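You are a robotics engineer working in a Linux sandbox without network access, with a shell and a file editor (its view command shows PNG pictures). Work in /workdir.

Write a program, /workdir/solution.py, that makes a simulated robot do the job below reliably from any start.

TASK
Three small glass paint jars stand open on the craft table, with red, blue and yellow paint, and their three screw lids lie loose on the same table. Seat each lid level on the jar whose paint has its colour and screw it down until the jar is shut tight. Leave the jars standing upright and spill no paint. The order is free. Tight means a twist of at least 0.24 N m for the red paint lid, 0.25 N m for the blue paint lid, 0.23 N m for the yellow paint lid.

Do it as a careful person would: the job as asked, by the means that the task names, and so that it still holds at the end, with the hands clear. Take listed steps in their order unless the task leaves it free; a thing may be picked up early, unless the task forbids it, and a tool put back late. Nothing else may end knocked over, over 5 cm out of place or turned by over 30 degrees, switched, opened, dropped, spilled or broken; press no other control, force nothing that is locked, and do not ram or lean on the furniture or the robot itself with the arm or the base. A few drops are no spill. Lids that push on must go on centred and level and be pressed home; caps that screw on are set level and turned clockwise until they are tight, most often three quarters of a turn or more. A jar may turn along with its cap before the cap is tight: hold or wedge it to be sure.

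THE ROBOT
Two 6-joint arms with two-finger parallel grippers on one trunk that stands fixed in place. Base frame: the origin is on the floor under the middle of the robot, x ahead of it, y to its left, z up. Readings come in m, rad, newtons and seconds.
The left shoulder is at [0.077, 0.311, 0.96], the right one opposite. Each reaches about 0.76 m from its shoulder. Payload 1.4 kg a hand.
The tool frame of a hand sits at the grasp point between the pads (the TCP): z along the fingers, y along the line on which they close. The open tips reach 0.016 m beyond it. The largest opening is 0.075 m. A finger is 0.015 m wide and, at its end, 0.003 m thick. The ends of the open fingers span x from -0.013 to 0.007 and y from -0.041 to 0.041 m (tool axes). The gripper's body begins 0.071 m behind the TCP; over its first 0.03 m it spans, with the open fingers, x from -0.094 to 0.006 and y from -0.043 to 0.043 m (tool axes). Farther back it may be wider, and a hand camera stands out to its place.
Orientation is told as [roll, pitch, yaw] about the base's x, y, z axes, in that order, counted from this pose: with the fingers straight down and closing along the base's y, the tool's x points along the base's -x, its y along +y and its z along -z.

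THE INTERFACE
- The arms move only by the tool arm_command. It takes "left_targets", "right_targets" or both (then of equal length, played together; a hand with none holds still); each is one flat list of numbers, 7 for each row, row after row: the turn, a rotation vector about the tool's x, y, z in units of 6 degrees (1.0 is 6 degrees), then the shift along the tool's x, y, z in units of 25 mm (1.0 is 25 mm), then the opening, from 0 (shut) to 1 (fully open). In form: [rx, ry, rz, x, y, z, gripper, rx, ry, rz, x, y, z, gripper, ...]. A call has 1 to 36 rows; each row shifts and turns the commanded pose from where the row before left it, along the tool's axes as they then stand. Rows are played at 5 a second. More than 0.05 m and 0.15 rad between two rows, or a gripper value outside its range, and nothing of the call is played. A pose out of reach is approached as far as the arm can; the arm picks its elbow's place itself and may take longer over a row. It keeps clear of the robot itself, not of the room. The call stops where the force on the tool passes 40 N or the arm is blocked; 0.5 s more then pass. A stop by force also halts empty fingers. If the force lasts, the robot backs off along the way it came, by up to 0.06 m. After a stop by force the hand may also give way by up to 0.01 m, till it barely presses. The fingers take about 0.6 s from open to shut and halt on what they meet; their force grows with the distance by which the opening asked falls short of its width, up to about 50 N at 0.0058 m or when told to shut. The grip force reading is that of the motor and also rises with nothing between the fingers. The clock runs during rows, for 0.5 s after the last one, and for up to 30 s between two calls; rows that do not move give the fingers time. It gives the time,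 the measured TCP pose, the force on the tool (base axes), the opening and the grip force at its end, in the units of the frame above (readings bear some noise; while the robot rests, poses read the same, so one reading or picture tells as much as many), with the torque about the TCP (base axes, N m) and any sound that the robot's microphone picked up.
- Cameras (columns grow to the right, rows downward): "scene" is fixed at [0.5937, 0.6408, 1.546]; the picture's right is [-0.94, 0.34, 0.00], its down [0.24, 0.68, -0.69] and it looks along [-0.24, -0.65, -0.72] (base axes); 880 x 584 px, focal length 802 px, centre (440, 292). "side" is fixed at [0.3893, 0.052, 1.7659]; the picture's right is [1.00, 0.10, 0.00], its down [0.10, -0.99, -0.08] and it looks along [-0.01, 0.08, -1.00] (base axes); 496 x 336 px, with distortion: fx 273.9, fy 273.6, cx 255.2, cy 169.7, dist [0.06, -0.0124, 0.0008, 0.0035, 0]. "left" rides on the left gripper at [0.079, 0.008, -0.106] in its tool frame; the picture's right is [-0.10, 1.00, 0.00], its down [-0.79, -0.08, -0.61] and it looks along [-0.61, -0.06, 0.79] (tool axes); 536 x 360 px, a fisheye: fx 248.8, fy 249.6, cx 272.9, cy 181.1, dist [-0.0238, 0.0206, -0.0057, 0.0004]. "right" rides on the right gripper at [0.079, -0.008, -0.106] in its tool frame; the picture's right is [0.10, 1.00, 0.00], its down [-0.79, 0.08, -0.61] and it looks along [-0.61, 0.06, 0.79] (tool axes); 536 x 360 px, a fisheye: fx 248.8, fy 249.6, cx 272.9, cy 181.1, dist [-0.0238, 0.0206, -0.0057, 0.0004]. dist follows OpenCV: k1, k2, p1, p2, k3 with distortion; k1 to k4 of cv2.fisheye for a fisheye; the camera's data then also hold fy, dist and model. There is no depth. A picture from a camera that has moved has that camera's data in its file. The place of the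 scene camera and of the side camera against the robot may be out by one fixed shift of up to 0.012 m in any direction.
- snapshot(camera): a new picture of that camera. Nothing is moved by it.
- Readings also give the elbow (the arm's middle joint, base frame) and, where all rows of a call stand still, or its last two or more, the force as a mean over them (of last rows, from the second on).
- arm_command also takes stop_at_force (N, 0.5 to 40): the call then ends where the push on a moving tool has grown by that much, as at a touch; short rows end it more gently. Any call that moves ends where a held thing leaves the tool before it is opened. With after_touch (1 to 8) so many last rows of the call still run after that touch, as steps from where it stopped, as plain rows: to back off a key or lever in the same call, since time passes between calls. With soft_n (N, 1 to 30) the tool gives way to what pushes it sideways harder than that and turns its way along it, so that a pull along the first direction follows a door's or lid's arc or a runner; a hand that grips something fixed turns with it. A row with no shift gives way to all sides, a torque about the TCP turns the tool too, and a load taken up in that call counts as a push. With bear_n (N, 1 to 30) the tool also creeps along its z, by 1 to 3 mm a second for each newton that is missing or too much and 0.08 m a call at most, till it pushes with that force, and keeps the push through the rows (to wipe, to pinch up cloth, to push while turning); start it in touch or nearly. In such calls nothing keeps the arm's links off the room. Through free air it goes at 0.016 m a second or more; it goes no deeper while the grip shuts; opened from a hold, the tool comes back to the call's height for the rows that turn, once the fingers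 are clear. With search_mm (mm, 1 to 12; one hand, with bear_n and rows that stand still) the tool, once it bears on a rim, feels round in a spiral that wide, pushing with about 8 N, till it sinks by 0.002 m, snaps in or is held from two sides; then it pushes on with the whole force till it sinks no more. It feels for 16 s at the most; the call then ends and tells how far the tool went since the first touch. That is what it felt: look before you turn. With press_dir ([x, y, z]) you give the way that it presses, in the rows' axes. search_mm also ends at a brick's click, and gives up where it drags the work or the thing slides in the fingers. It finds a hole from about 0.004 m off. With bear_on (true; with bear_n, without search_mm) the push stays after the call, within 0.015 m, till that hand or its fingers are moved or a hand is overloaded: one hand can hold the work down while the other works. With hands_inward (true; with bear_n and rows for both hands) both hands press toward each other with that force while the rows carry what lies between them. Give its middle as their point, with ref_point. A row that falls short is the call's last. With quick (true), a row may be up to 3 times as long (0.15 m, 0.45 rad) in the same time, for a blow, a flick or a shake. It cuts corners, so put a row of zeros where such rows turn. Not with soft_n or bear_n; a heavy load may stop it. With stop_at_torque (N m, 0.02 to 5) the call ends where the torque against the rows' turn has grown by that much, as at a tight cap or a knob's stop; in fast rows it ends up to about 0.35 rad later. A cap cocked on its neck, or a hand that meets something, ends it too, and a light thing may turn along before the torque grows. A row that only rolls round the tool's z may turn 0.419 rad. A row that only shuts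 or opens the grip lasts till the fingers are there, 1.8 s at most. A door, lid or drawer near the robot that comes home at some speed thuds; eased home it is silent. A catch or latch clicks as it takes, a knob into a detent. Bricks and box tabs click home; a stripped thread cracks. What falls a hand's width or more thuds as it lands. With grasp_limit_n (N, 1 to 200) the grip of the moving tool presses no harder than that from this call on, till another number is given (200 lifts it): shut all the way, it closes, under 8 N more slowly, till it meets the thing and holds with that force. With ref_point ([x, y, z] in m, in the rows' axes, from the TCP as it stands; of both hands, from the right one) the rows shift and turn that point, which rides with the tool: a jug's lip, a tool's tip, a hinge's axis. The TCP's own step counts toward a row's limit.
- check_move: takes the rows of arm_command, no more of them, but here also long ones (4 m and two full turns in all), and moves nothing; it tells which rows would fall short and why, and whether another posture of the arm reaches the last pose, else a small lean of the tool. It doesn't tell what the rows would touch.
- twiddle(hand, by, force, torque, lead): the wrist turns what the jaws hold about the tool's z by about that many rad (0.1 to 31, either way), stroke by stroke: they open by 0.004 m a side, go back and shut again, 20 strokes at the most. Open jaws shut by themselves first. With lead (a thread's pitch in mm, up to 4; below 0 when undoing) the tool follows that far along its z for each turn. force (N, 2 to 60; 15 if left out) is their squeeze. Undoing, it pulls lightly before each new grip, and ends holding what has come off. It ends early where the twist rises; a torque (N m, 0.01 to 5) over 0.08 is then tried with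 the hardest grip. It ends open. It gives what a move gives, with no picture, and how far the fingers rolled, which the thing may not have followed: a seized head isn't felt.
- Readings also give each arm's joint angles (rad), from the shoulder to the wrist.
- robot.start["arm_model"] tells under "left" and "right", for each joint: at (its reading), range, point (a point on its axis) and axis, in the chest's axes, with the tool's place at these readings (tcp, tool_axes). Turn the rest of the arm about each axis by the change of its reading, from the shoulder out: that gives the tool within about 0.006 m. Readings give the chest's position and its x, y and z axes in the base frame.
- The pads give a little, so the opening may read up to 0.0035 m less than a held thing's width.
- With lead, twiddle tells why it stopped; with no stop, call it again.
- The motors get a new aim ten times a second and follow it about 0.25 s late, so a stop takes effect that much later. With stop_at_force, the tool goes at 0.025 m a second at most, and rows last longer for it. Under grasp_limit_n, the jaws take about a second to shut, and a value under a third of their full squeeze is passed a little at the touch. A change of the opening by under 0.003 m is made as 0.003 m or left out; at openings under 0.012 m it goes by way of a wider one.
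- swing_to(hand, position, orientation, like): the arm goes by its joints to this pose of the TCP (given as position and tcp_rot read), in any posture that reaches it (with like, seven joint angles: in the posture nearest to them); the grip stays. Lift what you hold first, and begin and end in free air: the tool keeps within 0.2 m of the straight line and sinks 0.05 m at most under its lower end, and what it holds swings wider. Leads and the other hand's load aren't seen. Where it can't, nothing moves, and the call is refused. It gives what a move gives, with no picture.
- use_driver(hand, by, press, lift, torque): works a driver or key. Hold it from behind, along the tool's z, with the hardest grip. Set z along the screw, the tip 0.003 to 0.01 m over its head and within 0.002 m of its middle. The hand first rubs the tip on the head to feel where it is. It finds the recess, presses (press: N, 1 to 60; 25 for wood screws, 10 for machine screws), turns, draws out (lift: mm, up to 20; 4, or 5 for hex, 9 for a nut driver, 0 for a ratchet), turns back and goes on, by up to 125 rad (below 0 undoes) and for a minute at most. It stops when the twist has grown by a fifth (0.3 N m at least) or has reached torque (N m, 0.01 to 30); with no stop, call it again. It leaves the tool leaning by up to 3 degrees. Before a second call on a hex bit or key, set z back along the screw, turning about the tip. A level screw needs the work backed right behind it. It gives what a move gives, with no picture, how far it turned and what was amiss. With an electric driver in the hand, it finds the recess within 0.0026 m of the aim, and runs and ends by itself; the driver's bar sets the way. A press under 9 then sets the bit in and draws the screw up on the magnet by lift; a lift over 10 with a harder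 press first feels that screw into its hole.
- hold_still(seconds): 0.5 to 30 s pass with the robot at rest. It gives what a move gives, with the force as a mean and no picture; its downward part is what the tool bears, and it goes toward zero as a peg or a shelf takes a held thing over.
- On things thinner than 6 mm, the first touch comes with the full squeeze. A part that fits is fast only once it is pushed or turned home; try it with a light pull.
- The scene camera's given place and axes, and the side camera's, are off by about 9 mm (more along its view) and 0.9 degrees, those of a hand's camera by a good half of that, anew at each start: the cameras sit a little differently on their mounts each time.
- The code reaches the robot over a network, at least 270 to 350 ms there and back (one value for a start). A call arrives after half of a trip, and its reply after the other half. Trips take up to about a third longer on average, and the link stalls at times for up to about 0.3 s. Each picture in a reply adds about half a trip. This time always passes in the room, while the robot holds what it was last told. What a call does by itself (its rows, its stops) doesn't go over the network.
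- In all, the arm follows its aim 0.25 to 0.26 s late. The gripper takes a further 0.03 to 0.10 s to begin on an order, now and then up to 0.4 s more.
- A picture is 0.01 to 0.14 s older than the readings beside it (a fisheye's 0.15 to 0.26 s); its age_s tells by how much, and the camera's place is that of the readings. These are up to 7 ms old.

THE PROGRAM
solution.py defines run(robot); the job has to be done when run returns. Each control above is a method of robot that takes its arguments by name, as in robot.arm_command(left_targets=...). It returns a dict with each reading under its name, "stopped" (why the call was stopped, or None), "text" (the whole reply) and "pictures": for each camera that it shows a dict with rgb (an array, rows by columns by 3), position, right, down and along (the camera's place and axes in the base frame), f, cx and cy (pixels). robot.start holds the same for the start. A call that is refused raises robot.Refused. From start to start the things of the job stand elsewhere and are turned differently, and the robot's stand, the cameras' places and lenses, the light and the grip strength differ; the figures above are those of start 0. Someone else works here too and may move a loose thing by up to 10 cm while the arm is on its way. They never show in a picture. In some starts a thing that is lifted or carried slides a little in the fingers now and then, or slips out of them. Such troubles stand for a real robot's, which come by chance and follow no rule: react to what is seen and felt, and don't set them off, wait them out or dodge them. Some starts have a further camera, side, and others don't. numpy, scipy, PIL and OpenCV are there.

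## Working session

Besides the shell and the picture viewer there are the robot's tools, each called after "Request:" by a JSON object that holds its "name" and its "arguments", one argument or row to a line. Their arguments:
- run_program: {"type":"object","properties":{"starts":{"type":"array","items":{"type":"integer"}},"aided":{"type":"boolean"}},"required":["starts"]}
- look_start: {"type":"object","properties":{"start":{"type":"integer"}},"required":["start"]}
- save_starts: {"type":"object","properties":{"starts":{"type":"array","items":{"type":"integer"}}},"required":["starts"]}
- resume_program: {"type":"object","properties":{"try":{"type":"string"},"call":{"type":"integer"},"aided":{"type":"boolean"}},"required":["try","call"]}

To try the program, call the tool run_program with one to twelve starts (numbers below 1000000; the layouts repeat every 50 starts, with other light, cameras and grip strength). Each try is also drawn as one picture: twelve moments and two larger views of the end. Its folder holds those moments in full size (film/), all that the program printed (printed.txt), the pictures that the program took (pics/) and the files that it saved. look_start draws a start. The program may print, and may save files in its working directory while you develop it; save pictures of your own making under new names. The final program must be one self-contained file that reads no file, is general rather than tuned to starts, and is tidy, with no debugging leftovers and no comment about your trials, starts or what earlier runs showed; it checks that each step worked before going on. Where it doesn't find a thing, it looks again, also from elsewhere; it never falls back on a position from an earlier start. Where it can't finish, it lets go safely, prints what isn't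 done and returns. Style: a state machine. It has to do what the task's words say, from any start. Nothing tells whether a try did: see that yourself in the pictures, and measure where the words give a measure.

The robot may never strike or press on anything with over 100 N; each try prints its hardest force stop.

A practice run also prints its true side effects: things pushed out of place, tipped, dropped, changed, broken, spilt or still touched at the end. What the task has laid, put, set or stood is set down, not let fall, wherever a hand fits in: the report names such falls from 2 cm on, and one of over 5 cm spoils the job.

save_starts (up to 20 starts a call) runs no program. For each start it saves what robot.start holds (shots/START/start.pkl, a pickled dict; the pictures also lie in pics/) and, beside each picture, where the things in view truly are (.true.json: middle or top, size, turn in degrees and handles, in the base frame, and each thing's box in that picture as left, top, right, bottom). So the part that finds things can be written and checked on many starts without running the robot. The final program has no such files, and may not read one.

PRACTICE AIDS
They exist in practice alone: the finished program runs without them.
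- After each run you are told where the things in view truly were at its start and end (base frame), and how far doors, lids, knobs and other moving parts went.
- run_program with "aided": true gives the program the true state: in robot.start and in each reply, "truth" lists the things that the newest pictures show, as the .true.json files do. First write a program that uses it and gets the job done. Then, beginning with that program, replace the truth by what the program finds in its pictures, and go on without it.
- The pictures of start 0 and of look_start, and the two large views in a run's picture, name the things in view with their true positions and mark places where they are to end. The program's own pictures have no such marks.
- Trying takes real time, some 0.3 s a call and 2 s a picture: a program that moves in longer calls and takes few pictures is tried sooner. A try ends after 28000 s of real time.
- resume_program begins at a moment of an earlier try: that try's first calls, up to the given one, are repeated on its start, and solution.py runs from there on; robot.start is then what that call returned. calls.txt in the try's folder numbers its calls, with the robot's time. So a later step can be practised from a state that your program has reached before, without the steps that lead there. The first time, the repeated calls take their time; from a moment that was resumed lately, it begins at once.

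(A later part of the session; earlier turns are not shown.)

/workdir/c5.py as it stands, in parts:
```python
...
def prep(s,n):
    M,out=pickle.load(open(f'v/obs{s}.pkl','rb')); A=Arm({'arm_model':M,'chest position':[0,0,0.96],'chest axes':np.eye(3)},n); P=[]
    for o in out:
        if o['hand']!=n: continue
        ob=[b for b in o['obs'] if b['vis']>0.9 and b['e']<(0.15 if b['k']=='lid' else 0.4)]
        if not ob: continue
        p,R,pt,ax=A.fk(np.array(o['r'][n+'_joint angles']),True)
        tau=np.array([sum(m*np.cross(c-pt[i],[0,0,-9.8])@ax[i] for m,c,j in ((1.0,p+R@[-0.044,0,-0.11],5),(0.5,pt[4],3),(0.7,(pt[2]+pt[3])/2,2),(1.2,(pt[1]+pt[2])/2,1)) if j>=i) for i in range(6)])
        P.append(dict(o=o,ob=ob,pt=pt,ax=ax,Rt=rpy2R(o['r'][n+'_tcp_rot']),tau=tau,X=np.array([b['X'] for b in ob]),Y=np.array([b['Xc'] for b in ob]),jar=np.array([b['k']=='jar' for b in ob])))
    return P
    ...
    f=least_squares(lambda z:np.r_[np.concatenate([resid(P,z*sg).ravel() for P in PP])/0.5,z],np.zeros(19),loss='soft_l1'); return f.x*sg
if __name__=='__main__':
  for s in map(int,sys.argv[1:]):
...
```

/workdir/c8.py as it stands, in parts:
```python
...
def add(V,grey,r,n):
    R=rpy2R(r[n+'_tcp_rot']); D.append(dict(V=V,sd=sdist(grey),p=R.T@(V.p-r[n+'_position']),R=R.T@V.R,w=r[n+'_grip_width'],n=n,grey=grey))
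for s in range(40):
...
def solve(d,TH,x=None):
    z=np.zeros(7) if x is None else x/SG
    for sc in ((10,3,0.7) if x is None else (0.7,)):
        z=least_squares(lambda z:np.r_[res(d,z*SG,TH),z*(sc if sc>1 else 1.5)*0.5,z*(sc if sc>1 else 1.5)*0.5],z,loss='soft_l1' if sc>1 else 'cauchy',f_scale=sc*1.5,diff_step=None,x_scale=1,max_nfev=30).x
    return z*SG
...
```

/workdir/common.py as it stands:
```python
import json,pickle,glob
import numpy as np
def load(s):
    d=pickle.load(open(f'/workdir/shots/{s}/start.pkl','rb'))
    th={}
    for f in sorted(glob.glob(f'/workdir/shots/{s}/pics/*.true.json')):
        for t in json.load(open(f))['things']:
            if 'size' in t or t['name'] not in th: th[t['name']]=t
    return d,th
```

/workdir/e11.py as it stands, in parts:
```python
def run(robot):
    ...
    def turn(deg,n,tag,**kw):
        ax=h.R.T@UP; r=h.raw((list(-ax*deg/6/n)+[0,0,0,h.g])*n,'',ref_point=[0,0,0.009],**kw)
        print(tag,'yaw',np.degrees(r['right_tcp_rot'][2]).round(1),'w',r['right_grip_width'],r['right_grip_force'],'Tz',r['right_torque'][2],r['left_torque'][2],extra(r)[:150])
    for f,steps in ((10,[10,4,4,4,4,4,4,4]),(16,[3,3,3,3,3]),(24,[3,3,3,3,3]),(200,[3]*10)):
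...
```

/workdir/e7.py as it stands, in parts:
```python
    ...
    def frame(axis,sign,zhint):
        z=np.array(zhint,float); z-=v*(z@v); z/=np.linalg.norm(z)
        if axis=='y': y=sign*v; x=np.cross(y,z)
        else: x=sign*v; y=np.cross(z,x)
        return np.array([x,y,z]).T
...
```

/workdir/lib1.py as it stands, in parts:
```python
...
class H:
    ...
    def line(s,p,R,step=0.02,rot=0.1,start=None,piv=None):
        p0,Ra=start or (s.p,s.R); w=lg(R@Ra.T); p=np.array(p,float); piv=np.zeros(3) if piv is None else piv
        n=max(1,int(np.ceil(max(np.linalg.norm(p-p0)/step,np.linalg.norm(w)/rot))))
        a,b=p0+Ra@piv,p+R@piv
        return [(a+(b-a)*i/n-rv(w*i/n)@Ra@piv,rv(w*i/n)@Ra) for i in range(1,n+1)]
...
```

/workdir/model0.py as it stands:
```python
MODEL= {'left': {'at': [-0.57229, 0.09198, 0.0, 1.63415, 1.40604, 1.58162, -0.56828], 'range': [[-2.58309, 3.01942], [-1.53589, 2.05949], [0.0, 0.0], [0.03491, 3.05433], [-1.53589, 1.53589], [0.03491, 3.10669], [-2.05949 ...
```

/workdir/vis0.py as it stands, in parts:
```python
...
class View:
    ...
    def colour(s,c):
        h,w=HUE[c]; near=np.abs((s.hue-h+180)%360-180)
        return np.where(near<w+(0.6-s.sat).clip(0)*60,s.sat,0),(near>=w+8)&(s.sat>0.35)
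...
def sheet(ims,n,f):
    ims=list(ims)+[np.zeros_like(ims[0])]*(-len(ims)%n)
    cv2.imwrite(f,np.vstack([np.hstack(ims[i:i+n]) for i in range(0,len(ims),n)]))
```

```bash
mkdir -p /workdir/src && cd /workdir/src && cat > a_head.py <<'EOF'
"""Shuts three open paint jars with their screw lids.

For each colour, one arm brings the jar to the table's near edge, hooks the lid over its neck and
screws it down stroke by stroke, while the other arm holds the jar from the side. The jar then goes
back to where it stood. Every place comes from the hand cameras, and the same pictures calibrate
the arms. Lengths are in metres; headings and tilts are in degrees.
"""
import heapq
from collections import Counter, namedtuple
from itertools import product

import cv2
import numpy as np
from scipy.ndimage import map_coordinates, uniform_filter1d
from scipy.optimize import least_squares
from scipy.spatial.transform import Rotation
from scipy.special import expit

HUES = {'yellow': (52, 13), 'blue': (215, 22), 'red': (0, 16)}      # middle and half width
UP = np.array([0.0, 0.0, 1.0])
FINGERS_DOWN = np.diag([-1.0, 1.0, -1.0])
FULL_OPENING = 0.075

JAR_RADIUS, JAR_HEIGHT, NECK_RADIUS = 0.026, 0.068, 0.020
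LID_RADIUS, LID_HEIGHT = 0.022, 0.015
LID_SEATED, LID_SHUT = 0.067, 0.0645        # height of the lid's middle over the jar's foot


class Trouble(Exception):
    """A step did not work; the message says how."""


def turn(vector):
    """The rotation matrix of a rotation vector."""
    angle = np.sqrt(vector @ vector) + 1e-12
    x, y, z = vector / angle
    cross = np.array([[0, -z, y], [z, 0, -x], [-y, x, 0]])
    return np.eye(3) + np.sin(angle) * cross + (1 - np.cos(angle)) * cross @ cross


def turn_vector(matrix):
    return Rotation.from_matrix(matrix).as_rotvec()


def square_up(matrix):
    """The rotation matrix nearest to one with rounded entries."""
    u, _, v = np.linalg.svd(matrix)
    return u @ v


def tool_axes(heading, tilt):
    """Fingers down and turned to the heading, then swung forward along it by the tilt."""
    return turn(np.radians(heading) * UP) @ turn(np.radians([0.0, -tilt, 0.0])) @ FINGERS_DOWN


def length(vector):
    return float(np.linalg.norm(vector))


def unit(vector):
    return vector / length(vector)


class Pose(namedtuple('Pose', 'p R')):
    """A place and three axes."""

    @classmethod
    def placing(cls, point, target, axes):
        """The pose with these axes that puts its own point on the target."""
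        return cls(target - axes @ point, axes)

    def point(self, local):
        return self.p + np.asarray(local) @ self.R.T

    def local(self, point):
        return (np.asarray(point) - self.p) @ self.R

    def carrying(self, inner):
        return Pose(self.point(inner.p), self.R @ inner.R)

    def seeing(self, other):
        return Pose(self.local(other.p), self.R.T @ other.R)

    def inverse(self):
        return Pose(-self.p @ self.R, self.R.T)

    def raised(self, height):
        return Pose(self.p + height * UP, self.R)

    def toward(self, goal, step, angle, pivot=(0.0, 0.0, 0.0)):
        """Poses up to the goal, with the pivot on a straight line, in steps of at most this size."""
        swing = turn_vector(goal.R @ self.R.T)
        count = int(max(length(goal.p - self.p) / step, length(swing) / angle)) + 1
        first, last = self.point(pivot), goal.point(pivot)
        return [Pose.placing(np.asarray(pivot), first + (last - first) * t, turn(swing * t) @ self.R)
                for t in np.arange(1, count + 1) / count]


EOF
cat > b_arm.py <<'EOF'
# ---------------------------------------------------------------------------------------- the arms

def ball_row(first, last, radius):
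    count = max(2, int(length(np.subtract(last, first)) / max(radius, 0.004)) + 1)
    return np.c_[np.linspace(first, last, count), np.full(count, radius)]


def hand_balls(side):
    """The shut hand as balls (x, y, z, radius) in tool axes, and the way each goes as it opens."""
    finger = [ball_row([back + r, r, z], [0.007 - r, r, z], r) for z, back, r in (
        (0.014, -0.011, 0.002), (0.008, -0.017, 0.002), (0.002, -0.023, 0.003), (-0.005, -0.030, 0.0035),
        (-0.014, -0.038, 0.0045), (-0.024, -0.047, 0.0065), (-0.037, -0.065, 0.009))]
    finger = np.vstack(finger + [ball_row([-0.087, y, -0.054], [0, y, -0.054], 0.008) for y in (0.007, 0.022)])
    body = [ball_row([-0.083, y, -0.072], [-0.005, y, -0.072], 0.012) for y in (-0.033, -0.011, 0.011, 0.033)]
    body += [ball_row([-0.044, 0, -0.10], [-0.044, 0, -0.17], 0.031), [[-0.08, 0, -0.095, 0.018]]]
    body += [ball_row([-0.015, 0, -0.119], [0.08, side * 0.008, -0.119], 0.006), [[0.089, side * 0.009, -0.119, 0.017]]]
    body = np.vstack(body)
    ways = np.repeat([0.5, -0.5, 0.0], [len(finger), len(finger), len(body)])
    return np.vstack([finger, finger * [1, -1, 1, 1], body]), ways


class Arm:
    """One arm, moved in true poses: what its motors read, corrected by the joints' errors."""

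    MOVING = [0, 1, 3, 4, 5, 6]
    LAG = np.array([3.5, 13, 9.5, 6, 6.3, 4.8]) * 1e-3      # rad by which friction holds each joint back
    # The errors are six offsets (rad) and the sag of the three pitch joints (rad per N m).
    USUAL_ERROR = np.radians([0, 0, 0, 0, 0, 0, 0.08, 0.1, 0.4])
    ERROR_SPREAD = np.radians([0.9, 0.9, 0.9, 1.5, 2.0, 2.0, 0.07, 0.1, 0.3])

    def __init__(self, robot, name):
        self.robot, self.name, self.side = robot, name, 1 if name == 'left' else -1
        model = robot.start['arm_model'][name]
        chest = Pose(np.array(robot.start['chest position']), square_up(np.array(robot.start['chest axes']).T))
        self.rest, self.limits = np.array(model['at'])[self.MOVING], np.array(model['range'])[self.MOVING]
        self.pivots = chest.point(model['point'])[self.MOVING]
        self.axes = np.array([unit(chest.R @ model['axis'][i]) for i in self.MOVING])
        self.tool = chest.carrying(Pose(np.array(model['tcp']), square_up(np.array(model['tool_axes']).T)))
        self.shape, self.spread = hand_balls(self.side)
        self.error = self.USUAL_ERROR.copy()
        self.lead = np.zeros(6)         # how far the joints' aims lie ahead of the joints
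        self.read(robot.start)
        self.opening = min(self.width, FULL_OPENING)
        self.given_mount = self.mount = None
        self.held = None                # the thing between the fingers

    def chain(self, joints):
        """The tool's pose at these joint angles, and each joint's pivot and axis."""
        shift, axes, pivots, lines = np.zeros(3), np.eye(3), [], []
        for pivot, axis, angle in zip(self.pivots, self.axes, joints - self.rest):
            pivots.append(shift + axes @ pivot)
            lines.append(axes @ axis)
            axes = axes @ turn(axis * angle)
            shift = pivots[-1] - axes @ pivot
        return Pose(shift, axes).carrying(self.tool), np.array(pivots), np.array(lines)

    def nearest(self, pose, joints):
        """The joint angles that come nearest to the pose, and by how much they miss it."""
        for _ in range(30):
            now, pivots, axes = self.chain(joints)
            miss = np.r_[pose.p - now.p, 0.2 * turn_vector(pose.R @ now.R.T)]
            if length(miss) < 1e-5:
                break
            slope = np.vstack([np.cross(axes, now.p - pivots).T, 0.2 * axes.T])
            step = slope.T @ np.linalg.solve(slope @ slope.T + 1e-4 * np.eye(6), miss)
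            joints = np.clip(joints + step * min(1, 0.5 / np.abs(step).max()), *self.limits.T)
        return joints, length(miss)

    def reach(self, pose):
        """Joint angles for the pose, or None where it is out of easy reach."""
        wrist = pose.point([-0.044, 0, -0.166])
        if length(wrist - self.pivots[1]) > 0.58:
            return None
        joints, miss = self.nearest(pose, self.rest)
        pivots = self.chain(joints)[1]
        bent = unit(pivots[2] - pivots[1]) @ unit(pivots[3] - pivots[2]) < 0.93
        free = min((joints - self.limits[:, 0]).min(), (self.limits[:, 1] - joints).min()) > 0.07
        return joints if miss < 1e-3 and bent and free else None

    def error_slopes(self, joints):
        """How much each joint's true angle changes with each of the arm's errors."""
        pose, pivots, axes = self.chain(joints)
        middles = np.array([(pivots[1] + pivots[2]) / 2, (pivots[2] + pivots[3]) / 2, pivots[4],
                            pose.point([-0.044, 0, -0.11])])
        weights = -9.8 * np.outer([1.2, 0.7, 0.5, 1.0], UP)
        slopes = np.c_[np.eye(6), np.zeros((6, 3))]
        for i in range(3):
            slopes[i + 1, 6 + i] = np.cross(middles[i:] - pivots[i + 1], weights[i:]).sum(0) @ axes[i + 1]
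        return slopes

    def bend(self, motors):
        return self.error_slopes(motors) @ self.error

    @property
    def joints(self):
        return self.motors + self.bend(self.motors)

    @property
    def pose(self):
        return self.chain(self.joints)[0]

    def hand(self, pose, opening):
        """The hand as balls in the base frame."""
        return np.c_[pose.point(self.shape[:, :3] + np.outer(self.spread * opening, [0, 1, 0])), self.shape[:, 3]]

    def body(self, joints, opening):
        """The hand, wrist and forearm as balls in the base frame."""
        pose, pivots, _ = self.chain(joints)
        wrist = pose.point([-0.044, 0, -0.166])
        motor = unit(pivots[4] - wrist)
        return np.vstack([self.hand(pose, opening), ball_row(wrist + 0.035 * motor, wrist + 0.065 * motor, 0.037),
                          ball_row(0.6 * wrist + 0.4 * pivots[3], pivots[3], 0.042),
                          ball_row(pivots[3], pivots[2], 0.035)])

    def read(self, reply):
        def reading(what):
            return np.array(reply[f'{self.name}_{what}'])
        self.reply = reply
        self.read_pose = Pose(reading('position'), Rotation.from_euler('xyz', reading('tcp_rot')).as_matrix() @ FINGERS_DOWN)
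        self.motors = self.nearest(self.read_pose, reading('joint angles')[self.MOVING])[0]
        self.width, self.twist = float(reading('grip_width')), float(reading('torque')[2])

    def command(self, rows, **options):
        reply = self.robot.arm_command(**{f'{self.name}_targets': [float(x) for x in np.ravel(rows)]}, **options)
        self.read(reply)
        if reply['stopped']:
            self.lead = np.zeros(6)
            raise Trouble(f'the {self.name} arm was stopped: {reply["stopped"]}')

    def play(self, route, touching=False):
        """Goes through these true joint angles, aiming ahead of each joint by what friction costs it."""
        before = mark = self.motors
        lead = np.clip(self.lead, -self.LAG, self.LAG)
        aim, rows = self.chain(before + self.lead)[0], []
        for joints in route:
            motors = joints - self.bend(joints - self.bend(joints))
            moves = np.abs(motors - mark) > 1.2e-3
            lead, mark = np.where(moves, self.LAG * np.sign(motors - mark), lead), np.where(moves, motors, mark)
            for pose in aim.toward(self.chain(motors + lead)[0], 0.045, 0.14):
                step = aim.seeing(pose)
                rows.append(np.r_[turn_vector(step.R) / np.radians(6), step.p / 0.025, self.opening / FULL_OPENING])
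                aim = pose
        for first in range(0, len(rows), 36):
            self.command(rows[first:first + 36])
        self.lead = motors + lead - self.motors
        if not touching:
            moved = np.abs(self.motors - before) > 2e-3
            self.lead = np.where(moved, np.sign(lead) * self.LAG, np.clip(self.lead, -self.LAG, self.LAG))

    def follow(self, poses, touching=False):
        route = [self.joints]
        for pose in poses:
            route.append(self.nearest(pose, route[-1])[0])
        self.play(route[1:], touching)

    def move(self, goal, step=0.015, angle=0.08, pivot=(0.0, 0.0, 0.0), touching=False):
        """Goes to the goal in a straight line."""
        self.follow(self.pose.toward(goal, step, angle, pivot), touching)

    def settle(self, goal, within=0.001):
        """Takes out what is left between the tool and the goal; in free air only."""
        for _ in range(2):
            miss = self.pose.seeing(goal)
            if length(miss.p) > within or length(turn_vector(miss.R)) > 10 * within:
                self.move(goal)

    def grip(self, opening, force=200):
        self.opening = opening
        self.command([0, 0, 0, 0, 0, 0, opening / FULL_OPENING], grasp_limit_n=force)


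EOF
cat > c_vision.py <<'EOF'
# ------------------------------------------------------------------------------------ the pictures

class View:
    """One picture of a hand's fisheye camera."""

    def __init__(self, picture, arm):
        self.arm, self.opening, self.rgb = arm, arm.width, picture['rgb']
        self.focal, self.centre = np.array([picture['f'], picture['fy']]), np.array([picture['cx'], picture['cy']])
        self.lens = np.r_[picture['dist'][3::-1], 1.0]
        given = Pose(np.array(picture['position']), square_up(np.array([picture[k] for k in ('right', 'down', 'along')]).T))
        if arm.given_mount is None:
            arm.given_mount = arm.mount = arm.read_pose.seeing(given)
        self.motors = arm.nearest(given.carrying(arm.given_mount.inverse()), arm.motors)[0]
        self.slopes = arm.error_slopes(self.motors)
        self.sightings = []

        rows, columns = self.rgb.shape[:2]
        flat = (np.dstack(np.meshgrid(np.arange(columns), np.arange(rows))) - self.centre) / self.focal
        radius, angles = np.linalg.norm(flat, axis=2) + 1e-9, np.linspace(0, 1.7, 500)
        angle = np.interp(radius, angles * np.polyval(self.lens, angles ** 2), angles)
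        self.rays = np.dstack([flat * (np.sin(angle) / radius)[..., None], np.cos(angle)]).astype(np.float32)

        image = self.rgb.astype(np.float32)
        high, low = image.max(2), image.min(2)
        pale = image[(low > 0.6 * np.percentile(low, 90)) & (high < 250) & (high - low < 0.25 * high)]
        if len(pale) > 100:
            image /= np.median(pale / pale.mean(1, keepdims=True), 0)
        image /= np.percentile(image.mean(2), 80)
        self.hue, self.saturation, self.value = cv2.split(cv2.cvtColor(image, cv2.COLOR_RGB2HSV))

    def forget_image(self):
        self.rgb = self.rays = self.hue = self.saturation = self.value = None

    def chain(self):
        return self.arm.chain(self.motors + self.slopes @ self.arm.error)

    @property
    def tool(self):
        return self.chain()[0]

    @property
    def camera(self):
        return self.tool.carrying(self.arm.mount)

    def pixels(self, points):
        """Where points, given in the camera's axes, lie in the picture."""
        radius = np.hypot(points[..., 0], points[..., 1]) + 1e-12
        angle = np.arctan2(radius, points[..., 2])
        return self.centre + self.focal * points[..., :2] * (angle * np.polyval(self.lens, angle ** 2) / radius)[..., None]

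    def paint(self, colour):
        """How saturated each pixel is in this colour, and which pixels have some other colour."""
        middle, width = HUES[colour]
        off = np.abs((self.hue - middle + 180) % 360 - 180)
        ours = off < width + 60 * np.maximum(0.6 - self.saturation, 0)
        return np.where(ours, self.saturation, 0), (off > width + 8) & (self.saturation > 0.35)

    def covered(self):
        """The pixels that show a gripper or nothing at all."""
        dark = cv2.erode(((self.value < 0.4) & (self.saturation < 0.35)).astype(np.uint8), np.ones((3, 3)))
        for outer, inner, _ in finger_edges(self.opening):
            corners = self.pixels(self.arm.mount.local(np.vstack([outer[::-1], inner])))
            corners = np.vstack([corners, corners[[-1, 0]] + [0, 200]])
            cv2.fillPoly(dark, [corners.round().astype(np.int32)], 1)
        return cv2.dilate(dark, np.ones((5, 5))) > 0

    def outline(self, camera, foot, radius, height):
        """The pixels of an upright cylinder."""
        angles = np.linspace(0, 2 * np.pi, 24)
        ring = foot + radius * np.c_[np.cos(angles), np.sin(angles), 0 * angles]
        points = camera.local(np.vstack([ring, ring + height * UP]))
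        mask = np.zeros(self.hue.shape, np.uint8)
        if points[:, 2].min() > 0:
            cv2.fillConvexPoly(mask, cv2.convexHull(self.pixels(points).round().astype(np.int32)), 1)
        return mask > 0


def finger_edges(opening):
    """For each finger, the outer edge, inner edge and tip that its camera sees, in tool axes."""
    z, x = np.linspace(0.013, -0.044, 20), np.linspace(0.003, -0.047, 16)
    thickness = np.interp(z, [-0.044, -0.032, -0.018, -0.006, 0.004, 0.016], [0.02, 0.0151, 0.009, 0.0058, 0.0044, 0.0017])
    knots = [-0.047, -0.034, -0.021, -0.011, 0.003]
    recess = np.interp(x, knots, [0.003, 0.0021, 0.0012, 0.0007, 0])
    depth = np.interp(x, knots, [-0.024, -0.01, 0.004, 0.014, 0.016])
    return [(np.c_[0.007 + 0 * z, side * (opening / 2 + thickness), z], np.c_[x, side * (opening / 2 + recess), depth],
             np.tile([0.0052, side * (opening / 2 + 0.0009), 0.016], (4, 1))) for side in (-1, 1)]


def find_mount(views):
    """The camera's true pose in the tool, from where the fingers lie in pairs of pictures."""
    given, outlines = views[0].arm.given_mount, []
    for pair in zip(views[::2], views[1::2]):
        grey = np.maximum(*(view.rgb.max(2) for view in pair)).astype(np.float32)
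        level = 0.6 * np.percentile(grey[100:300, 100:-100], 75) + 0.4 * np.percentile(grey[200:-20, 150:-150], 15)
        dark = (cv2.resize(grey, None, fx=2, fy=2) < level).astype(np.uint8)
        away = cv2.distanceTransform(1 - dark, cv2.DIST_L2, 5) - cv2.distanceTransform(dark, cv2.DIST_L2, 5) + dark - 0.5
        outlines.append((away / 2, np.vstack([edge for finger in finger_edges(pair[0].opening) for edge in finger])))

    def mount(z):
        return Pose(given.p + 0.005 * z[:3], turn(0.006 * z[3:6]) @ given.R)

    def misses(z):
        spots = [(away, views[0].pixels(mount(z).local(edges))) for away, edges in outlines]
        return np.concatenate([map_coordinates(away, 2 * px[:, ::-1].T + 0.5, order=1, mode='nearest') - 0.3 * (1 + z[6])
                               for away, px in spots] + [0.7 * z] * 2)

    fits = []
    for along in (-2, 0, 2):
        z = np.r_[along * given.R[:, 2], np.zeros(4)]
        for loss, scale in (('soft_l1', 5), ('cauchy', 2), ('cauchy', 1)):
            fit = least_squares(misses, z, loss=loss, f_scale=scale, max_nfev=25)
            z = fit.x
        fits.append(fit)
    return mount(min(fits, key=lambda fit: fit.cost).x)


def draw(kind, eye, rays, blur):
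    """How much paint colour each ray should see on a thing, and how far that can be relied on.

    Eye and rays are in the thing's own axes, which start in the middle of its foot. A 'jar' is open,
    a 'capped' one has its lid on. What shows through a jar's wall depends on its label and on the light.
    """
    x, y, z = rays.T
    level = np.hypot(x, y) + 1e-6
    across = (eye[1] * x - eye[0] * y) / level
    upward = eye[2] * level - z * (eye[0] * x + eye[1] * y) / level
    soft = blur * length(eye - MIDDLE[kind] * UP)

    def outside(radius, low, high):
        rise, squashed = upward - np.clip(upward, low * level, high * level), radius * np.maximum(np.abs(z), 0.03)
        size = np.hypot(across / radius, rise / squashed) + 1e-9
        return (size - 1) * size / (np.hypot(across / radius ** 2, rise / squashed ** 2) + 1e-9) / soft

    if kind == 'lid':
        return expit(-outside(0.0215, 0, LID_HEIGHT)), np.ones(len(rays))
    ring = outside(0.0203, 0.054, 0.054)
    solid = 1 - expit(outside(0.0232, 0.038, 0.038)) * (1 - expit(0.0014 / soft - ring) + expit(-0.0014 / soft - ring))
    wall = expit(-outside(0.027, 0, 0.046))
    if kind == 'capped':
        lid = expit(-outside(0.0215, LID_SEATED - LID_HEIGHT / 2 - 0.001, LID_SEATED + LID_HEIGHT / 2 - 0.001))
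        solid += (1 - solid) * lid
    bulge = 0.027 * np.sqrt(np.maximum(1 - (across / 0.027) ** 2, 0))
    wall *= expit((0.046 * level + z * bulge - upward) / soft)
    return solid + (1 - solid) * 0.5 * expit(-outside(0.023, 0.008, 0.038)), 1 - 0.9 * wall


MIDDLE = {'lid': LID_HEIGHT / 2, 'jar': 0.046, 'capped': 0.062}     # height of the point that a fit pins down
Sighting = namedtuple('Sighting', 'point spread misfit shown size')


def match(view, colour, kind, guess, hidden, blurs=(0.011, 0.005, 0.0025)):
    """Fits a thing's drawing to the picture, starting from the guessed pose of its foot.

    Gives its middle and that point's covariance in the camera's axes, the share of the drawing that
    does not agree, the share that is in view, and its size against the size expected at the guess.
    """
    saturation, foreign = view.paint(colour)
    usable = ~hidden & ~foreign
    guess = view.camera.seeing(guess)
    middle = start = guess.point(MIDDLE[kind] * UP)
    span, sight = (0.032 if kind == 'lid' else 0.048), unit(start)

    def drawing(at, rays, blur):
        return draw(kind, MIDDLE[kind] * UP - at @ guess.R, rays, blur)

    for blur in blurs:
        near = view.rays @ unit(middle).astype(np.float32) > np.cos(min(span / length(middle) + 2 * blur, 1))
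        stride = 1 + int(near.sum() * blur / 15)
        rays, seen = view.rays[near & usable][::stride] @ guess.R, saturation[near & usable][::stride]
        if (seen > 0.3).sum() < 15:
            return None
        seen = np.clip((seen / np.percentile(seen[seen > 0.3], 70) - 0.12) / 0.68, 0, 1)
        hold = np.outer(sight, sight) / ((0.004 if blur > 0.01 else 0.04) * length(start)) ** 2
        for _ in range(8):
            drawn, trust = drawing(middle, rays, blur)
            slope = np.array([drawing(middle + 1e-4 * axis, rays, blur)[0] - drawn for axis in np.eye(3)]).T / 1e-4
            weight = 2 * stride * trust ** 2 / np.maximum(1, np.abs(drawn - seen) / 0.3)
            firmness = slope.T @ (slope * weight[:, None]) + hold + np.eye(3) / 0.02 ** 2
            step = np.linalg.solve(firmness, slope.T @ (weight * (seen - drawn)) + hold @ (start - middle))
            middle = middle + step * min(1, 0.008 / (length(step) + 1e-9))
            if length(step) < 0.1 * blur * length(middle):
                break
    drawn, trust = drawing(middle, rays, blur)
    close = np.minimum(5 * drawing(middle, rays, 0.012)[0], 1)
    misfit = (trust * close * np.abs(drawn - seen)).sum() / ((trust * drawn).sum() + 1)
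    grid = np.linspace(-1.2 * span, 1.2 * span, 25)
    sideways = unit(np.cross(middle, [0, 1, 0]))
    probes = middle + (grid[:, None, None] * sideways + grid[:, None] * np.cross(unit(middle), sideways)).reshape(-1, 3)
    share = np.prod(drawing(middle, probes / np.linalg.norm(probes, axis=1)[:, None] @ guess.R, blur), axis=0)
    open_ = map_coordinates(usable.astype(np.float32), view.pixels(probes)[:, ::-1].T, order=0)
    return Sighting(middle, np.linalg.inv(firmness), misfit, share @ open_ / share.sum(), length(start) / length(middle))


EOF
cat > d_map.py <<'EOF'
# ----------------------------------------------------------------------------------------- the map

class Thing:
    """A jar or a lid. Its site is the x and y of its axis and the height of its middle over the table."""

    def __init__(self, colour, kind):
        self.colour, self.kind = colour, kind
        self.site = None                # None while its place is unknown
        self.seen = None                # its foot, as the newest picture showed it
        self.sighting = None            # None if the newest picture did not show it
        self.on_table = True

    def __str__(self):
        return f'the {self.colour} {"lid" if self.kind == "lid" else "jar"}'

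    @property
    def radius(self):
        return LID_RADIUS if self.kind == 'lid' else JAR_RADIUS

    @property
    def height(self):
        return {'lid': LID_HEIGHT, 'jar': JAR_HEIGHT, 'capped': LID_SEATED + LID_HEIGHT / 2}[self.kind]

    def expect_at(self, place):
        """Starts a new site, so that older pictures no longer speak for its place."""
        self.site = Site(np.r_[place[:2], MIDDLE[self.kind]])


class Site:
    def __init__(self, place):
        self.place, self.first = place, place.copy()


class Map:
    """The table and the things on it, adjusted together with the arms' errors to all pictures so far."""

    TABLE_HEIGHT, TABLE_SPREAD = 0.76, 0.005        # where the search for the table's top begins
    WORK_DEPTH = 0.37                               # things are looked for so far from the near edge
    PLAY = np.radians([0.12, 0.06, 0.06, 0.12, 0.2, 0.2])       # of each joint, from picture to picture

    def __init__(self, arms):
        self.arms, self.views = arms, []
        self.top, self.edge = self.TABLE_HEIGHT, None
        self.jars = {colour: Thing(colour, 'jar') for colour in HUES}
        self.lids = {colour: Thing(colour, 'lid') for colour in HUES}

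    @property
    def things(self):
        return [thing for thing in (*self.jars.values(), *self.lids.values()) if thing.on_table]

    def foot(self, thing):
        return np.r_[thing.site.place[:2], self.top]

    def find_edge(self, views):
        """The x of the table's near edge: the last strong step from dim to white that runs along y."""
        xs, ys, found = np.arange(0.2, 0.5, 0.001), np.arange(-0.2, 0.21, 0.01), []
        for view in views:
            camera = view.camera
            points = np.dstack([*np.meshgrid(xs, ys + camera.p[1]), np.full((len(ys), len(xs)), self.top)])
            spots = view.pixels(camera.local(points))[..., ::-1].transpose(2, 0, 1)
            white = map_coordinates(np.where(view.covered(), np.nan, view.value * (1 - view.saturation)), spots,
                                    order=1, cval=np.nan)
            rise = white[:, 6:] - white[:, :-6]
            known = np.isfinite(rise).sum(0) > len(ys) / 3
            steps = np.zeros(rise.shape[1])
            steps[known] = np.nanmedian(rise[:, known], 0)
            peaks = [i for i in range(3, len(steps) - 3)
                     if steps[i] == steps[i - 3:i + 4].max() and steps[i] > max(0.08, 0.45 * steps.max())]
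            if peaks:
                found.append(xs[peaks[-1] + 3])
        if not found:
            raise Trouble("the table's edge is not in view")
        self.edge = float(np.median(found))

    def hidden_from(self, view, thing):
        """The pixels that tell nothing about this thing: grippers, things in front, things of its colour."""
        camera, hidden = view.camera, view.covered()
        for other in self.things:
            if other is not thing and other.site:
                in_front = thing.site and length(self.foot(other) - camera.p) < length(self.foot(thing) - camera.p)
                if other.colour == thing.colour or in_front:
                    hidden |= view.outline(camera, self.foot(other), other.radius + 0.002, other.height)
        held = view.arm.held
        if held and held is not thing:
            hidden |= view.outline(camera, view.tool.point([0, 0, 0.011]) - 0.012 * UP, 0.027, 0.024)
        return hidden

    def on_plane(self, camera, point, height):
        """Where the ray through a point in the camera's axes comes to this height over the table."""
        ray = camera.R @ unit(point)
        return camera.p + ray * (self.top + height - camera.p[2]) / min(ray[2], -0.02)

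    def plausible(self, view, thing, sighting, shown):
        if not sighting or sighting.shown < shown or sighting.misfit > (0.16 if thing.kind == 'lid' else 0.27):
            return False
        camera = view.camera
        if (camera.R @ unit(sighting.point))[2] > -0.25:
            return abs(sighting.size - 1) < 0.12
        place = self.on_plane(camera, sighting.point, MIDDLE[thing.kind])
        return abs(length(place - camera.p) / length(sighting.point) - 1) < 0.12

    def search(self, view, thing, hidden):
        """The best sighting of the thing anywhere on the near part of the table, or None."""
        camera = view.camera
        blobs = cv2.morphologyEx((view.paint(thing.colour)[0] > 0.33) & ~hidden * np.uint8(1), cv2.MORPH_CLOSE, np.ones((3, 3)))
        depth = cv2.GaussianBlur(cv2.distanceTransform(blobs, cv2.DIST_L2, 5), (0, 0), 1.5)
        best = None
        for _ in range(12):
            row, column = np.unravel_index(depth.argmax(), depth.shape)
            if depth[row, column] < 3:
                break
            cv2.circle(depth, (int(column), int(row)), int(1.6 * depth[row, column]) + 3, 0, -1)
            place = self.on_plane(camera, view.rays[row, column], MIDDLE[thing.kind])
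            if not (self.edge - 0.02 < place[0] < self.edge + self.WORK_DEPTH and abs(place[1]) < 0.45):
                continue
            sighting = match(view, thing.colour, thing.kind, Pose(np.r_[place[:2], self.top], np.eye(3)), hidden)
            if self.plausible(view, thing, sighting, 0.65):
                doubt = sighting.misfit + abs(sighting.size - 1) + 0.1 * (1 - sighting.shown)
                if not best or doubt < best[0]:
                    best = doubt, sighting
        return best and best[1]

    def should_show(self, view, thing, hidden):
        """Whether most of the thing would be in the picture if it stood on its site."""
        camera, foot = view.camera, self.foot(thing) + 0.5 * thing.height * UP
        inside = view.outline(camera, foot, 0.8 * thing.radius, 0.4 * thing.height)
        cut = inside[[0, -1]].any() or inside[:, [0, -1]].any()
        return inside.any() and not cut and hidden[inside].mean() < 0.25 and length(foot - camera.p) < 0.5

    def take_in(self, view):
        """Finds each thing in the picture, at its site or elsewhere, and adjusts the map."""
        for thing in self.things:
            hidden, sighting = self.hidden_from(view, thing), None
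            if thing.site:
                sighting = match(view, thing.colour, thing.kind, Pose(self.foot(thing), np.eye(3)), hidden)
                if not self.plausible(view, thing, sighting, 0.5):
                    sighting = None
            if not sighting and (not thing.site or self.should_show(view, thing, hidden)):
                sighting = self.search(view, thing, hidden)
                place = sighting and self.on_plane(view.camera, sighting.point, MIDDLE[thing.kind])
                if sighting and not (thing.site and length(place[:2] - thing.site.place[:2]) < 0.035):
                    thing.expect_at(place)
            thing.sighting = sighting
            if sighting:
                view.sightings.append((thing.site, sighting))
        self.views.append(view)
        self.adjust()
        camera = view.camera
        for thing in self.things:
            if thing.sighting:
                ray, middle = camera.R @ unit(thing.sighting.point), thing.site.place + self.top * UP
                spot = camera.p + ray * (ray @ (middle - camera.p))
                if length(spot - middle) > 0.003 + 0.008 * length(spot - camera.p) and ray[2] < -0.25:
                    spot, old = self.on_plane(camera, thing.sighting.point, MIDDLE[thing.kind]), thing.site
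                    thing.expect_at(spot)
                    view.sightings = [(thing.site if site is old else site, s) for site, s in view.sightings]
                thing.seen = spot - thing.site.place[2] * UP

    def adjust(self):
        """Bundle adjustment of both arms' errors, the table's height and all sites to the bearings seen."""
        views = [view for view in self.views if view.sightings]
        sites = list(dict.fromkeys(site for view in views for site, _ in view.sightings))
        usual = np.concatenate([Arm.USUAL_ERROR] * 2 + [[self.TABLE_HEIGHT]] + [site.first for site in sites])
        spread = np.concatenate([Arm.ERROR_SPREAD] * 2 + [[self.TABLE_SPREAD]] + [[0.05, 0.05, 0.0007]] * len(sites))
        for tolerance in (20, 6, 3, 2):
            state = np.concatenate([arm.error for arm in self.arms] + [[self.top]] + [site.place for site in sites])
            firmness, pull = np.diag(spread ** -2.0), (usual - state) / spread ** 2
            for view in views:
                tool, pivots, axes = view.chain()
                camera, first = tool.carrying(view.arm.mount), 9 * self.arms.index(view.arm)
                count = 2 * len(view.sightings)
                slope, by_joint = np.zeros((count, len(state))), np.zeros((count, 6))
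                miss, noise = np.zeros(count), np.zeros((count, count))
                for i, (site, sighting) in enumerate(view.sightings):
                    rows, column = slice(2 * i, 2 * i + 2), 19 + 3 * sites.index(site)
                    middle, ray = site.place + self.top * UP, unit(sighting.point)
                    sideways = unit(np.cross(ray, [0, 1, 0]))
                    across = np.array([sideways, np.cross(ray, sideways)])
                    plane, distance = across @ camera.R.T, length(middle - camera.p)
                    miss[rows] = plane @ (camera.p - middle)
                    by_joint[rows] = -plane @ np.cross(axes, middle - pivots).T
                    slope[rows, column:column + 3], slope[rows, 18] = plane, plane[:, 2]
                    noise[rows, rows] = across @ sighting.spread @ across.T + np.eye(2) * (0.0003 ** 2 + (0.0015 * distance) ** 2)
                    noise[rows, rows] *= 1 + (length(miss[rows]) / (0.0005 + 0.002 * distance) / tolerance) ** 4
                slope[:, first:first + 9] = by_joint @ view.slopes
                weighted = np.linalg.solve(noise + by_joint * self.PLAY ** 2 @ by_joint.T, slope).T
                firmness += weighted @ slope
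                pull += weighted @ miss
            state += np.linalg.solve(firmness, pull)
            self.arms[0].error, self.arms[1].error, self.top = state[:9], state[9:18], state[18]
            for site, place in zip(sites, state[19:].reshape(-1, 3)):
                site.place = place


EOF
cd .. && cat > t1.py <<'EOF'
import sys,pickle,time
exec(''.join(open(f'src/{f}.py').read() for f in ('a_head','b_arm','c_vision','d_map')))
from common import load
np.set_printoptions(precision=1,suppress=True,linewidth=200)
class RB: pass
for s in map(int,sys.argv[1:]):
    L=pickle.load(open(f'runs/013_start{s}/log.pkl','rb')); rb=RB(); rb.start=L[0][1]; th=load(s)[1]
    arms=[Arm(rb,'right'),Arm(rb,'left')]; M=Map(arms); VS={a:[] for a in arms}
    for t,r in L:
        if t!='snap': last=r; continue
        a=arms['left' in r['pictures']]; a.read(last); VS[a].append(View(r['pictures'][a.name],a))
    for a in arms:
        t=time.time(); a.mount=find_mount(VS[a][:4]); print(a.name,'mount',(a.mount.p-a.given_mount.p)*1e3,np.degrees(turn_vector(a.mount.R@a.given_mount.R.T)),time.time()-t)
    M.find_edge([VS[a][i] for a in arms for i in (0,9,10)]); print('edge',M.edge,th['blue paint lid']['centre'][0]-0.14)
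    for a in arms:
        for i,v in enumerate(VS[a]):
            t=time.time(); old=[x.site for x in M.things]; M.take_in(v); o=f'{s}{a.name[0]}{i:2d} top {M.top*1e3:.1f} '
            for x,os_ in zip(M.things,old):
                if x.sighting:
                    tr=np.r_[th[f'{x.colour} paint {x.kind}']['centre'][:2],0.76]; g=x.sighting
                    o+=f"|{x.colour[0]}{x.kind[0]}{'*' if x.site is not os_ else ''} {((x.seen-tr)*1e3).round().astype(int)} {g.misfit:.2f} {g.shown:.1f} {g.size:.2f}"
            print(o,f'{time.time()-t:.1f}')
    for a in arms: print(np.degrees(a.error))
    for a in arms:
        for i in (0,9,10):
            M.find_edge([VS[a][i]]); print(round(M.edge,3),end=' ')
    print()
EOF
python3 t1.py 1 2>&1 | cut -c1-230
```

```text
right mount [ 1.7 -1.  -0.7] [-0.1  0.1  0.1] 0.26848745346069336
left mount [ 4.9 -3.3 -0.8] [-0.   0.1  0. ] 0.2396392822265625
edge 0.26300000000000007 0.26999999999999996
1r 0 top 760.0 |yj* [-25  -3   0] 0.21 1.0 0.94|bj* [-31  -7   0] 0.14 0.7 0.99|rj* [-29 -22   0] 0.15 1.0 0.93|yl* [-32  -2   0] 0.07 0.7 0.94|bl* [-22 -11   0] 0.07 1.0 0.96|rl* [-18 -16   0] 0.08 1.0 0.93 0.8
1r 1 top 757.9 |yj [ 2 -9 -2] 0.09 1.0 0.94|bj [ 2 -9 -2] 0.09 1.0 0.96|rj [ 2 -9 -3] 0.19 1.0 0.94|yl [ 4 -9 -2] 0.07 1.0 0.91|bl [ 4 -7 -2] 0.08 1.0 0.97|rl [ 5 -5 -2] 0.10 1.0 0.93 0.2
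1r 2 top 757.2 |yj [ 5 -8 -3] 0.12 1.0 1.00|bj [ 5 -8 -2] 0.10 0.9 1.02|rj [ 5 -9 -2] 0.18 1.0 0.97|yl [ 6 -9 -3] 0.06 1.0 0.97|bl [ 6 -7 -2] 0.07 1.0 1.01|rl [ 7 -6 -2] 0.08 1.0 0.96 0.1
1r 3 top 755.9 |yj [ 7 -5 -4] 0.12 1.0 1.01|yl [ 8 -6 -4] 0.04 0.7 1.01|bl [ 7 -4 -4] 0.05 1.0 0.99|rl [ 7 -3 -4] 0.14 1.0 0.97 0.3
1r 4 top 756.5 |yj [ 4 -6 -3] 0.10 0.9 1.03|bj [ 2 -6 -3] 0.15 0.9 0.99|bl [ 2 -6 -3] 0.05 1.0 0.99|rl [ 2 -5 -3] 0.08 1.0 0.97 0.2
1r 5 top 756.5 |bj [ 4 -5 -4] 0.22 1.0 1.03|rj [ 2 -6 -3] 0.13 1.0 0.97|yl [ 6 -5 -3] 0.06 1.0 0.97|bl [ 4 -5 -3] 0.07 1.0 1.02|rl [ 3 -3 -3] 0.06 1.0 0.97 0.2
1r 6 top 757.1 |bj [ 5 -7 -3] 0.11 1.0 1.01|rj [ 5 -7 -3] 0.23 1.0 0.99|bl [ 5 -6 -3] 0.04 1.0 1.01|rl [ 6 -4 -3] 0.07 1.0 0.98 0.1
1r 7 top 756.7 |rj [ 3 -6 -3] 0.12 1.0 1.00|rl [ 4 -5 -3] 0.05 1.0 0.99 0.1
1r 8 top 757.3 |bj [ 7 -8 -3] 0.07 1.0 1.02|rj [ 7 -7 -4] 0.13 1.0 0.98|bl [ 7 -7 -4] 0.06 1.0 1.03 0.1
1r 9 top 757.6 |yj [ 6 -6 -3] 0.11 1.0 1.00|bj [ 6 -6 -3] 0.08 0.8 1.00|yl [ 7 -7 -3] 0.04 0.9 0.99|bl [ 6 -5 -2] 0.06 1.0 0.99|rl [ 7 -3 -2] 0.14 1.0 0.99 0.2
1r10 top 757.9 |yj [ 7 -6 -2] 0.11 1.0 0.99|bj [ 7 -7 -2] 0.08 0.5 1.02|rj [ 8 -5 -1] 0.23 1.0 1.00|bl [ 8 -5 -2] 0.05 1.0 1.00|rl [ 9 -4 -1] 0.05 1.0 1.00 0.1
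1r11 top 758.1 |bj [ 8 -6 -1] 0.11 1.0 1.01|rj [ 9 -5 -1] 0.15 1.0 1.01|yl [ 9 -7 -2] 0.05 1.0 0.99|bl [ 9 -6 -1] 0.05 1.0 1.00 0.1
1r12 top 757.8 |yj [ 7 -6 -2] 0.11 0.9 0.99|bj [ 7 -6 -1] 0.20 1.0 0.98|rj [ 7 -5 -1] 0.18 1.0 0.98|bl [ 8 -6 -2] 0.07 1.0 1.00|rl [ 9 -4 -1] 0.08 1.0 0.96 0.1
1r13 top 757.8 |rj [ 7 -5 -2] 0.15 1.0 0.98 0.1
1r14 top 757.4 |rj [ 7 -5 -2] 0.14 0.8 1.00 0.1
1r15 top 757.4  0.3
1l 0 top 756.9 |bj [ 4 -3 -3] 0.22 1.0 0.98|rj [ 3 -2 -3] 0.10 1.0 0.99|yl [ 6 -4 -3] 0.10 0.7 0.96|bl [ 4 -3 -3] 0.10 1.0 1.01|rl [ 4 -2 -3] 0.06 0.8 1.00 0.2
1l 1 top 756.4 |yl [ 7  1 -4] 0.11 1.0 0.96|bl [ 3  1 -4] 0.08 1.0 0.98|rl [ 0  2 -4] 0.05 1.0 0.97 0.1
1l 2 top 756.0 |rj [ 0  3 -4] 0.18 1.0 0.99|yl [ 7  1 -4] 0.10 1.0 0.97|bl [ 3  1 -4] 0.07 1.0 0.98|rl [ 0  2 -4] 0.05 1.0 0.98 0.4
1l 3 top 756.1 |rj [ 0  3 -4] 0.18 1.0 0.98|yl [ 7  1 -4] 0.10 1.0 0.97|bl [ 2  1 -4] 0.07 1.0 0.99|rl [-1  2 -4] 0.04 1.0 0.99 0.2
1l 4 top 756.3 |yl [ 5  0 -3] 0.11 1.0 0.97|bl [ 1  0 -3] 0.07 1.0 0.99|rl [-1  1 -3] 0.04 1.0 0.99 0.3
1l 5 top 756.0 |yj [ 1  0 -2] 0.24 1.0 0.95|bj [ 0  1 -4] 0.24 1.0 0.97|rj [-3  3 -5] 0.09 1.0 1.00|yl [ 2  1 -3] 0.08 1.0 0.97|bl [-1  1 -4] 0.04 1.0 1.01|rl [-3  2 -5] 0.05 1.0 1.00 0.2
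1l 6 top 756.0 |rj [-2  5 -4] 0.14 1.0 1.00|yl [ 5  2 -4] 0.11 0.5 0.97|bl [ 1  3 -4] 0.05 1.0 1.01|rl [-2  4 -4] 0.03 0.6 1.01 0.3
1l 7 top 755.7 |yj [ 1  1 -3] 0.25 1.0 0.95|bj [ 0  2 -4] 0.22 1.0 0.97|rj [-3  4 -5] 0.09 0.5 1.00|yl [ 3  2 -3] 0.07 1.0 0.98 0.2
1l 8 top 755.5 |rj [-2  7 -5] 0.10 1.0 1.02|bl [ 0  4 -5] 0.05 0.9 1.01|rl [-3  5 -5] 0.04 1.0 1.01 0.1
1l 9 top 755.5 |yl [ 6  3 -4] 0.11 1.0 0.97|bl [ 0  4 -5] 0.06 1.0 1.00|rl [-2  5 -4] 0.05 0.8 1.00 0.4
1l10 top 755.6 |bj [ 3  5 -5] 0.26 1.0 0.97|rj [-2  7 -4] 0.15 1.0 0.99|bl [ 1  5 -5] 0.06 1.0 0.99|rl [-2  6 -4] 0.04 1.0 1.00 0.2
1l11 top 755.5 |rj [-2  8 -4] 0.13 1.0 1.01|bl [ 2  5 -5] 0.05 0.6 0.98|rl [-2  6 -4] 0.04 1.0 1.00 0.2
1l12 top 755.6 |rj [-2  6 -4] 0.14 1.0 0.97|yl [ 4  3 -4] 0.09 0.9 0.95|bl [ 0  4 -4] 0.09 1.0 1.00|rl [-2  5 -4] 0.06 1.0 0.98 0.4
1l13 top 755.5 |yj [ 3  2 -4] 0.20 1.0 0.98|rj [-3  7 -5] 0.19 0.6 0.97|yl [ 4  3 -5] 0.07 0.8 0.95 0.3
1l14 top 755.4 |yl [ 5  4 -4] 0.06 0.8 0.96 0.4
1l15 top 755.7 |yl [ 4  4 -3] 0.07 0.8 0.93 0.6
[ 1.7 -0.8  0.2 -2.1  1.9 -1.2  0.   0.1  0.5]
[-0.7 -0.5  0.6  0.4  0.8  0.5  0.   0.1  0.5]
0.268 0.268 0.272 0.265 0.261 0.262 
```

```bash
cd /workdir && cat > t2.py <<'EOF'
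import sys,pickle,time
exec(''.join(open(f'src/{f}.py').read() for f in ('a_head','b_arm','c_vision','d_map')))
from common import load
from vis0 import sheet
np.set_printoptions(precision=2,suppress=True,linewidth=200)
class RB: pass
def overlay(v,x,g,hidden,text):
    sat,foreign=v.paint(x.colour); near=v.rays@unit(g.point)>np.cos(0.055/length(g.point)); R=v.camera.R.T
    dr,tr=draw(x.kind,MIDDLE[x.kind]*UP-g.point@R,v.rays[near]@R,0.0025); a=sat[near]; a=np.clip((a/np.percentile(a[a>0.3],70)-0.12)/0.68,0,1)
    o=np.full(v.rgb.shape,128,np.uint8); k=(tr*(~hidden&~foreign)[near])[:,None]*0.8+0.2; o[near]=np.stack([dr,a,a],1)*255*k+(1-k)*128
    ys,xs=np.nonzero(near); sl=(slice(ys.min(),ys.max()+1),slice(xs.min(),xs.max()+1))
    im=cv2.resize(np.hstack([v.rgb[sl][:,:,::-1],o[sl]]),(320,160),interpolation=cv2.INTER_CUBIC); cv2.putText(im,text,(2,12),0,0.42,(255,0,255),1); return im
if __name__=='__main__':
  ims=[]; ST={'jar':[],'lid':[]}
  for s in map(int,sys.argv[1:]):
    L=pickle.load(open(f'runs/013_start{s}/log.pkl','rb')); rb=RB(); rb.start=L[0][1]; th=load(s)[1]
    arms=[Arm(rb,'right'),Arm(rb,'left')]; M=Map(arms); VS={a:[] for a in arms}
    for t,r in L:
        if t!='snap': last=r; continue
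        a=arms['left' in r['pictures']]; a.read(last); VS[a].append(View(r['pictures'][a.name],a))
    for a in arms: a.mount=find_mount(VS[a][:4])
    M.find_edge([VS[a][i] for a in arms for i in (0,9,10)]); new=0
    for a in arms:
        for i,v in enumerate(VS[a]):
            old=[x.site for x in M.things]; M.take_in(v)
            for x,o in zip(M.things,old):
                if o and o is not x.site: print('new site',s,a.name,i,x,(x.site.place-o.place)*1e3)
    print(s,'top',round(M.top,4),'edge',round(M.edge,3),round(th['blue paint lid']['centre'][0]-0.14,3),[((M.foot(x)-th[f'{x.colour} paint {x.kind}']['centre'])[:2]*1e3).round().astype(int).tolist() for x in M.things])
    for v in M.views:
        for x in M.things:
            hid=M.hidden_from(v,x)
            if M.should_show(v,x,hid):
                g=match(v,x.colour,x.kind,Pose(M.foot(x),np.eye(3)),hid)
                if not g: print('none'); continue
                mid=v.camera.local(x.site.place+M.top*UP); off=length(np.cross(mid,unit(g.point)))*1e3; ST[x.kind].append((g.misfit,abs(g.size-1),off,off/length(mid)/4))
                if not M.plausible(v,x,g,0.5) or off>3: ims.append(overlay(v,x,g,hid,f'{s} m{g.misfit:.2f} v{g.shown:.1f} s{g.size:.2f} off{off:.1f} D{length(mid):.2f}'))
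  for k in ST: print(k,len(ST[k]),np.percentile(ST[k],[50,90,99],axis=0).T.tolist().__repr__() and np.percentile(ST[k],[50,90,99],axis=0).T.ravel())
  print(len(ims)); sheet(ims[::max(1,len(ims)//30)][:30],5,'v/a.png')
EOF
python3 t2.py 1 2 3 4 5 6 2>&1 | cut -c1-230
```

```text
1 top 0.7557 edge 0.263 0.27 [[3, 3], [2, 5], [-3, 7], [5, 4], [0, 4], [-3, 6]]
none
new site 2 right 8 the yellow jar [-271.3   -56.14   -0.01]
2 top 0.754 edge 0.266 0.27 [[-5, 1], [-5, 0], [-6, -1], [-5, 0], [-5, 0], [-5, -1]]
3 top 0.7574 edge 0.313 0.32 [[2, 4], [0, 6], [-5, 7], [4, 5], [-1, 5], [-4, 5]]
new site 4 right 6 the red jar [  5.42 -12.71   0.03]
new site 4 right 7 the red jar [81.39 43.93 -0.  ]
4 top 0.7609 edge 0.263 0.27 [[0, -5], [0, -6], [2, -4], [-1, -6], [0, -4], [1, -4]]
new site 5 right 8 the red jar [ -6.82 -23.63   0.1 ]
5 top 0.7558 edge 0.265 0.27 [[-1, 3], [-3, 4], [-3, 5], [-1, 4], [-3, 3], [-4, 4]]
new site 6 right 1 the blue jar [  5.29 -13.92   0.05]
new site 6 right 2 the blue jar [ 85.52 -94.77   0.  ]
6 top 0.7573 edge 0.268 0.27 [[-7, -4], [-6, -8], [-2, -8], [-7, -8], [-4, -6], [-2, -6]]
jar 340 [ 0.19  0.58  1.35  0.02  0.05  0.08  1.2   2.57  8.63  0.99  2.   10.88]
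lid 347 [0.06 0.11 0.22 0.02 0.04 0.08 1.03 2.07 3.26 0.79 1.6  2.77]
129
```

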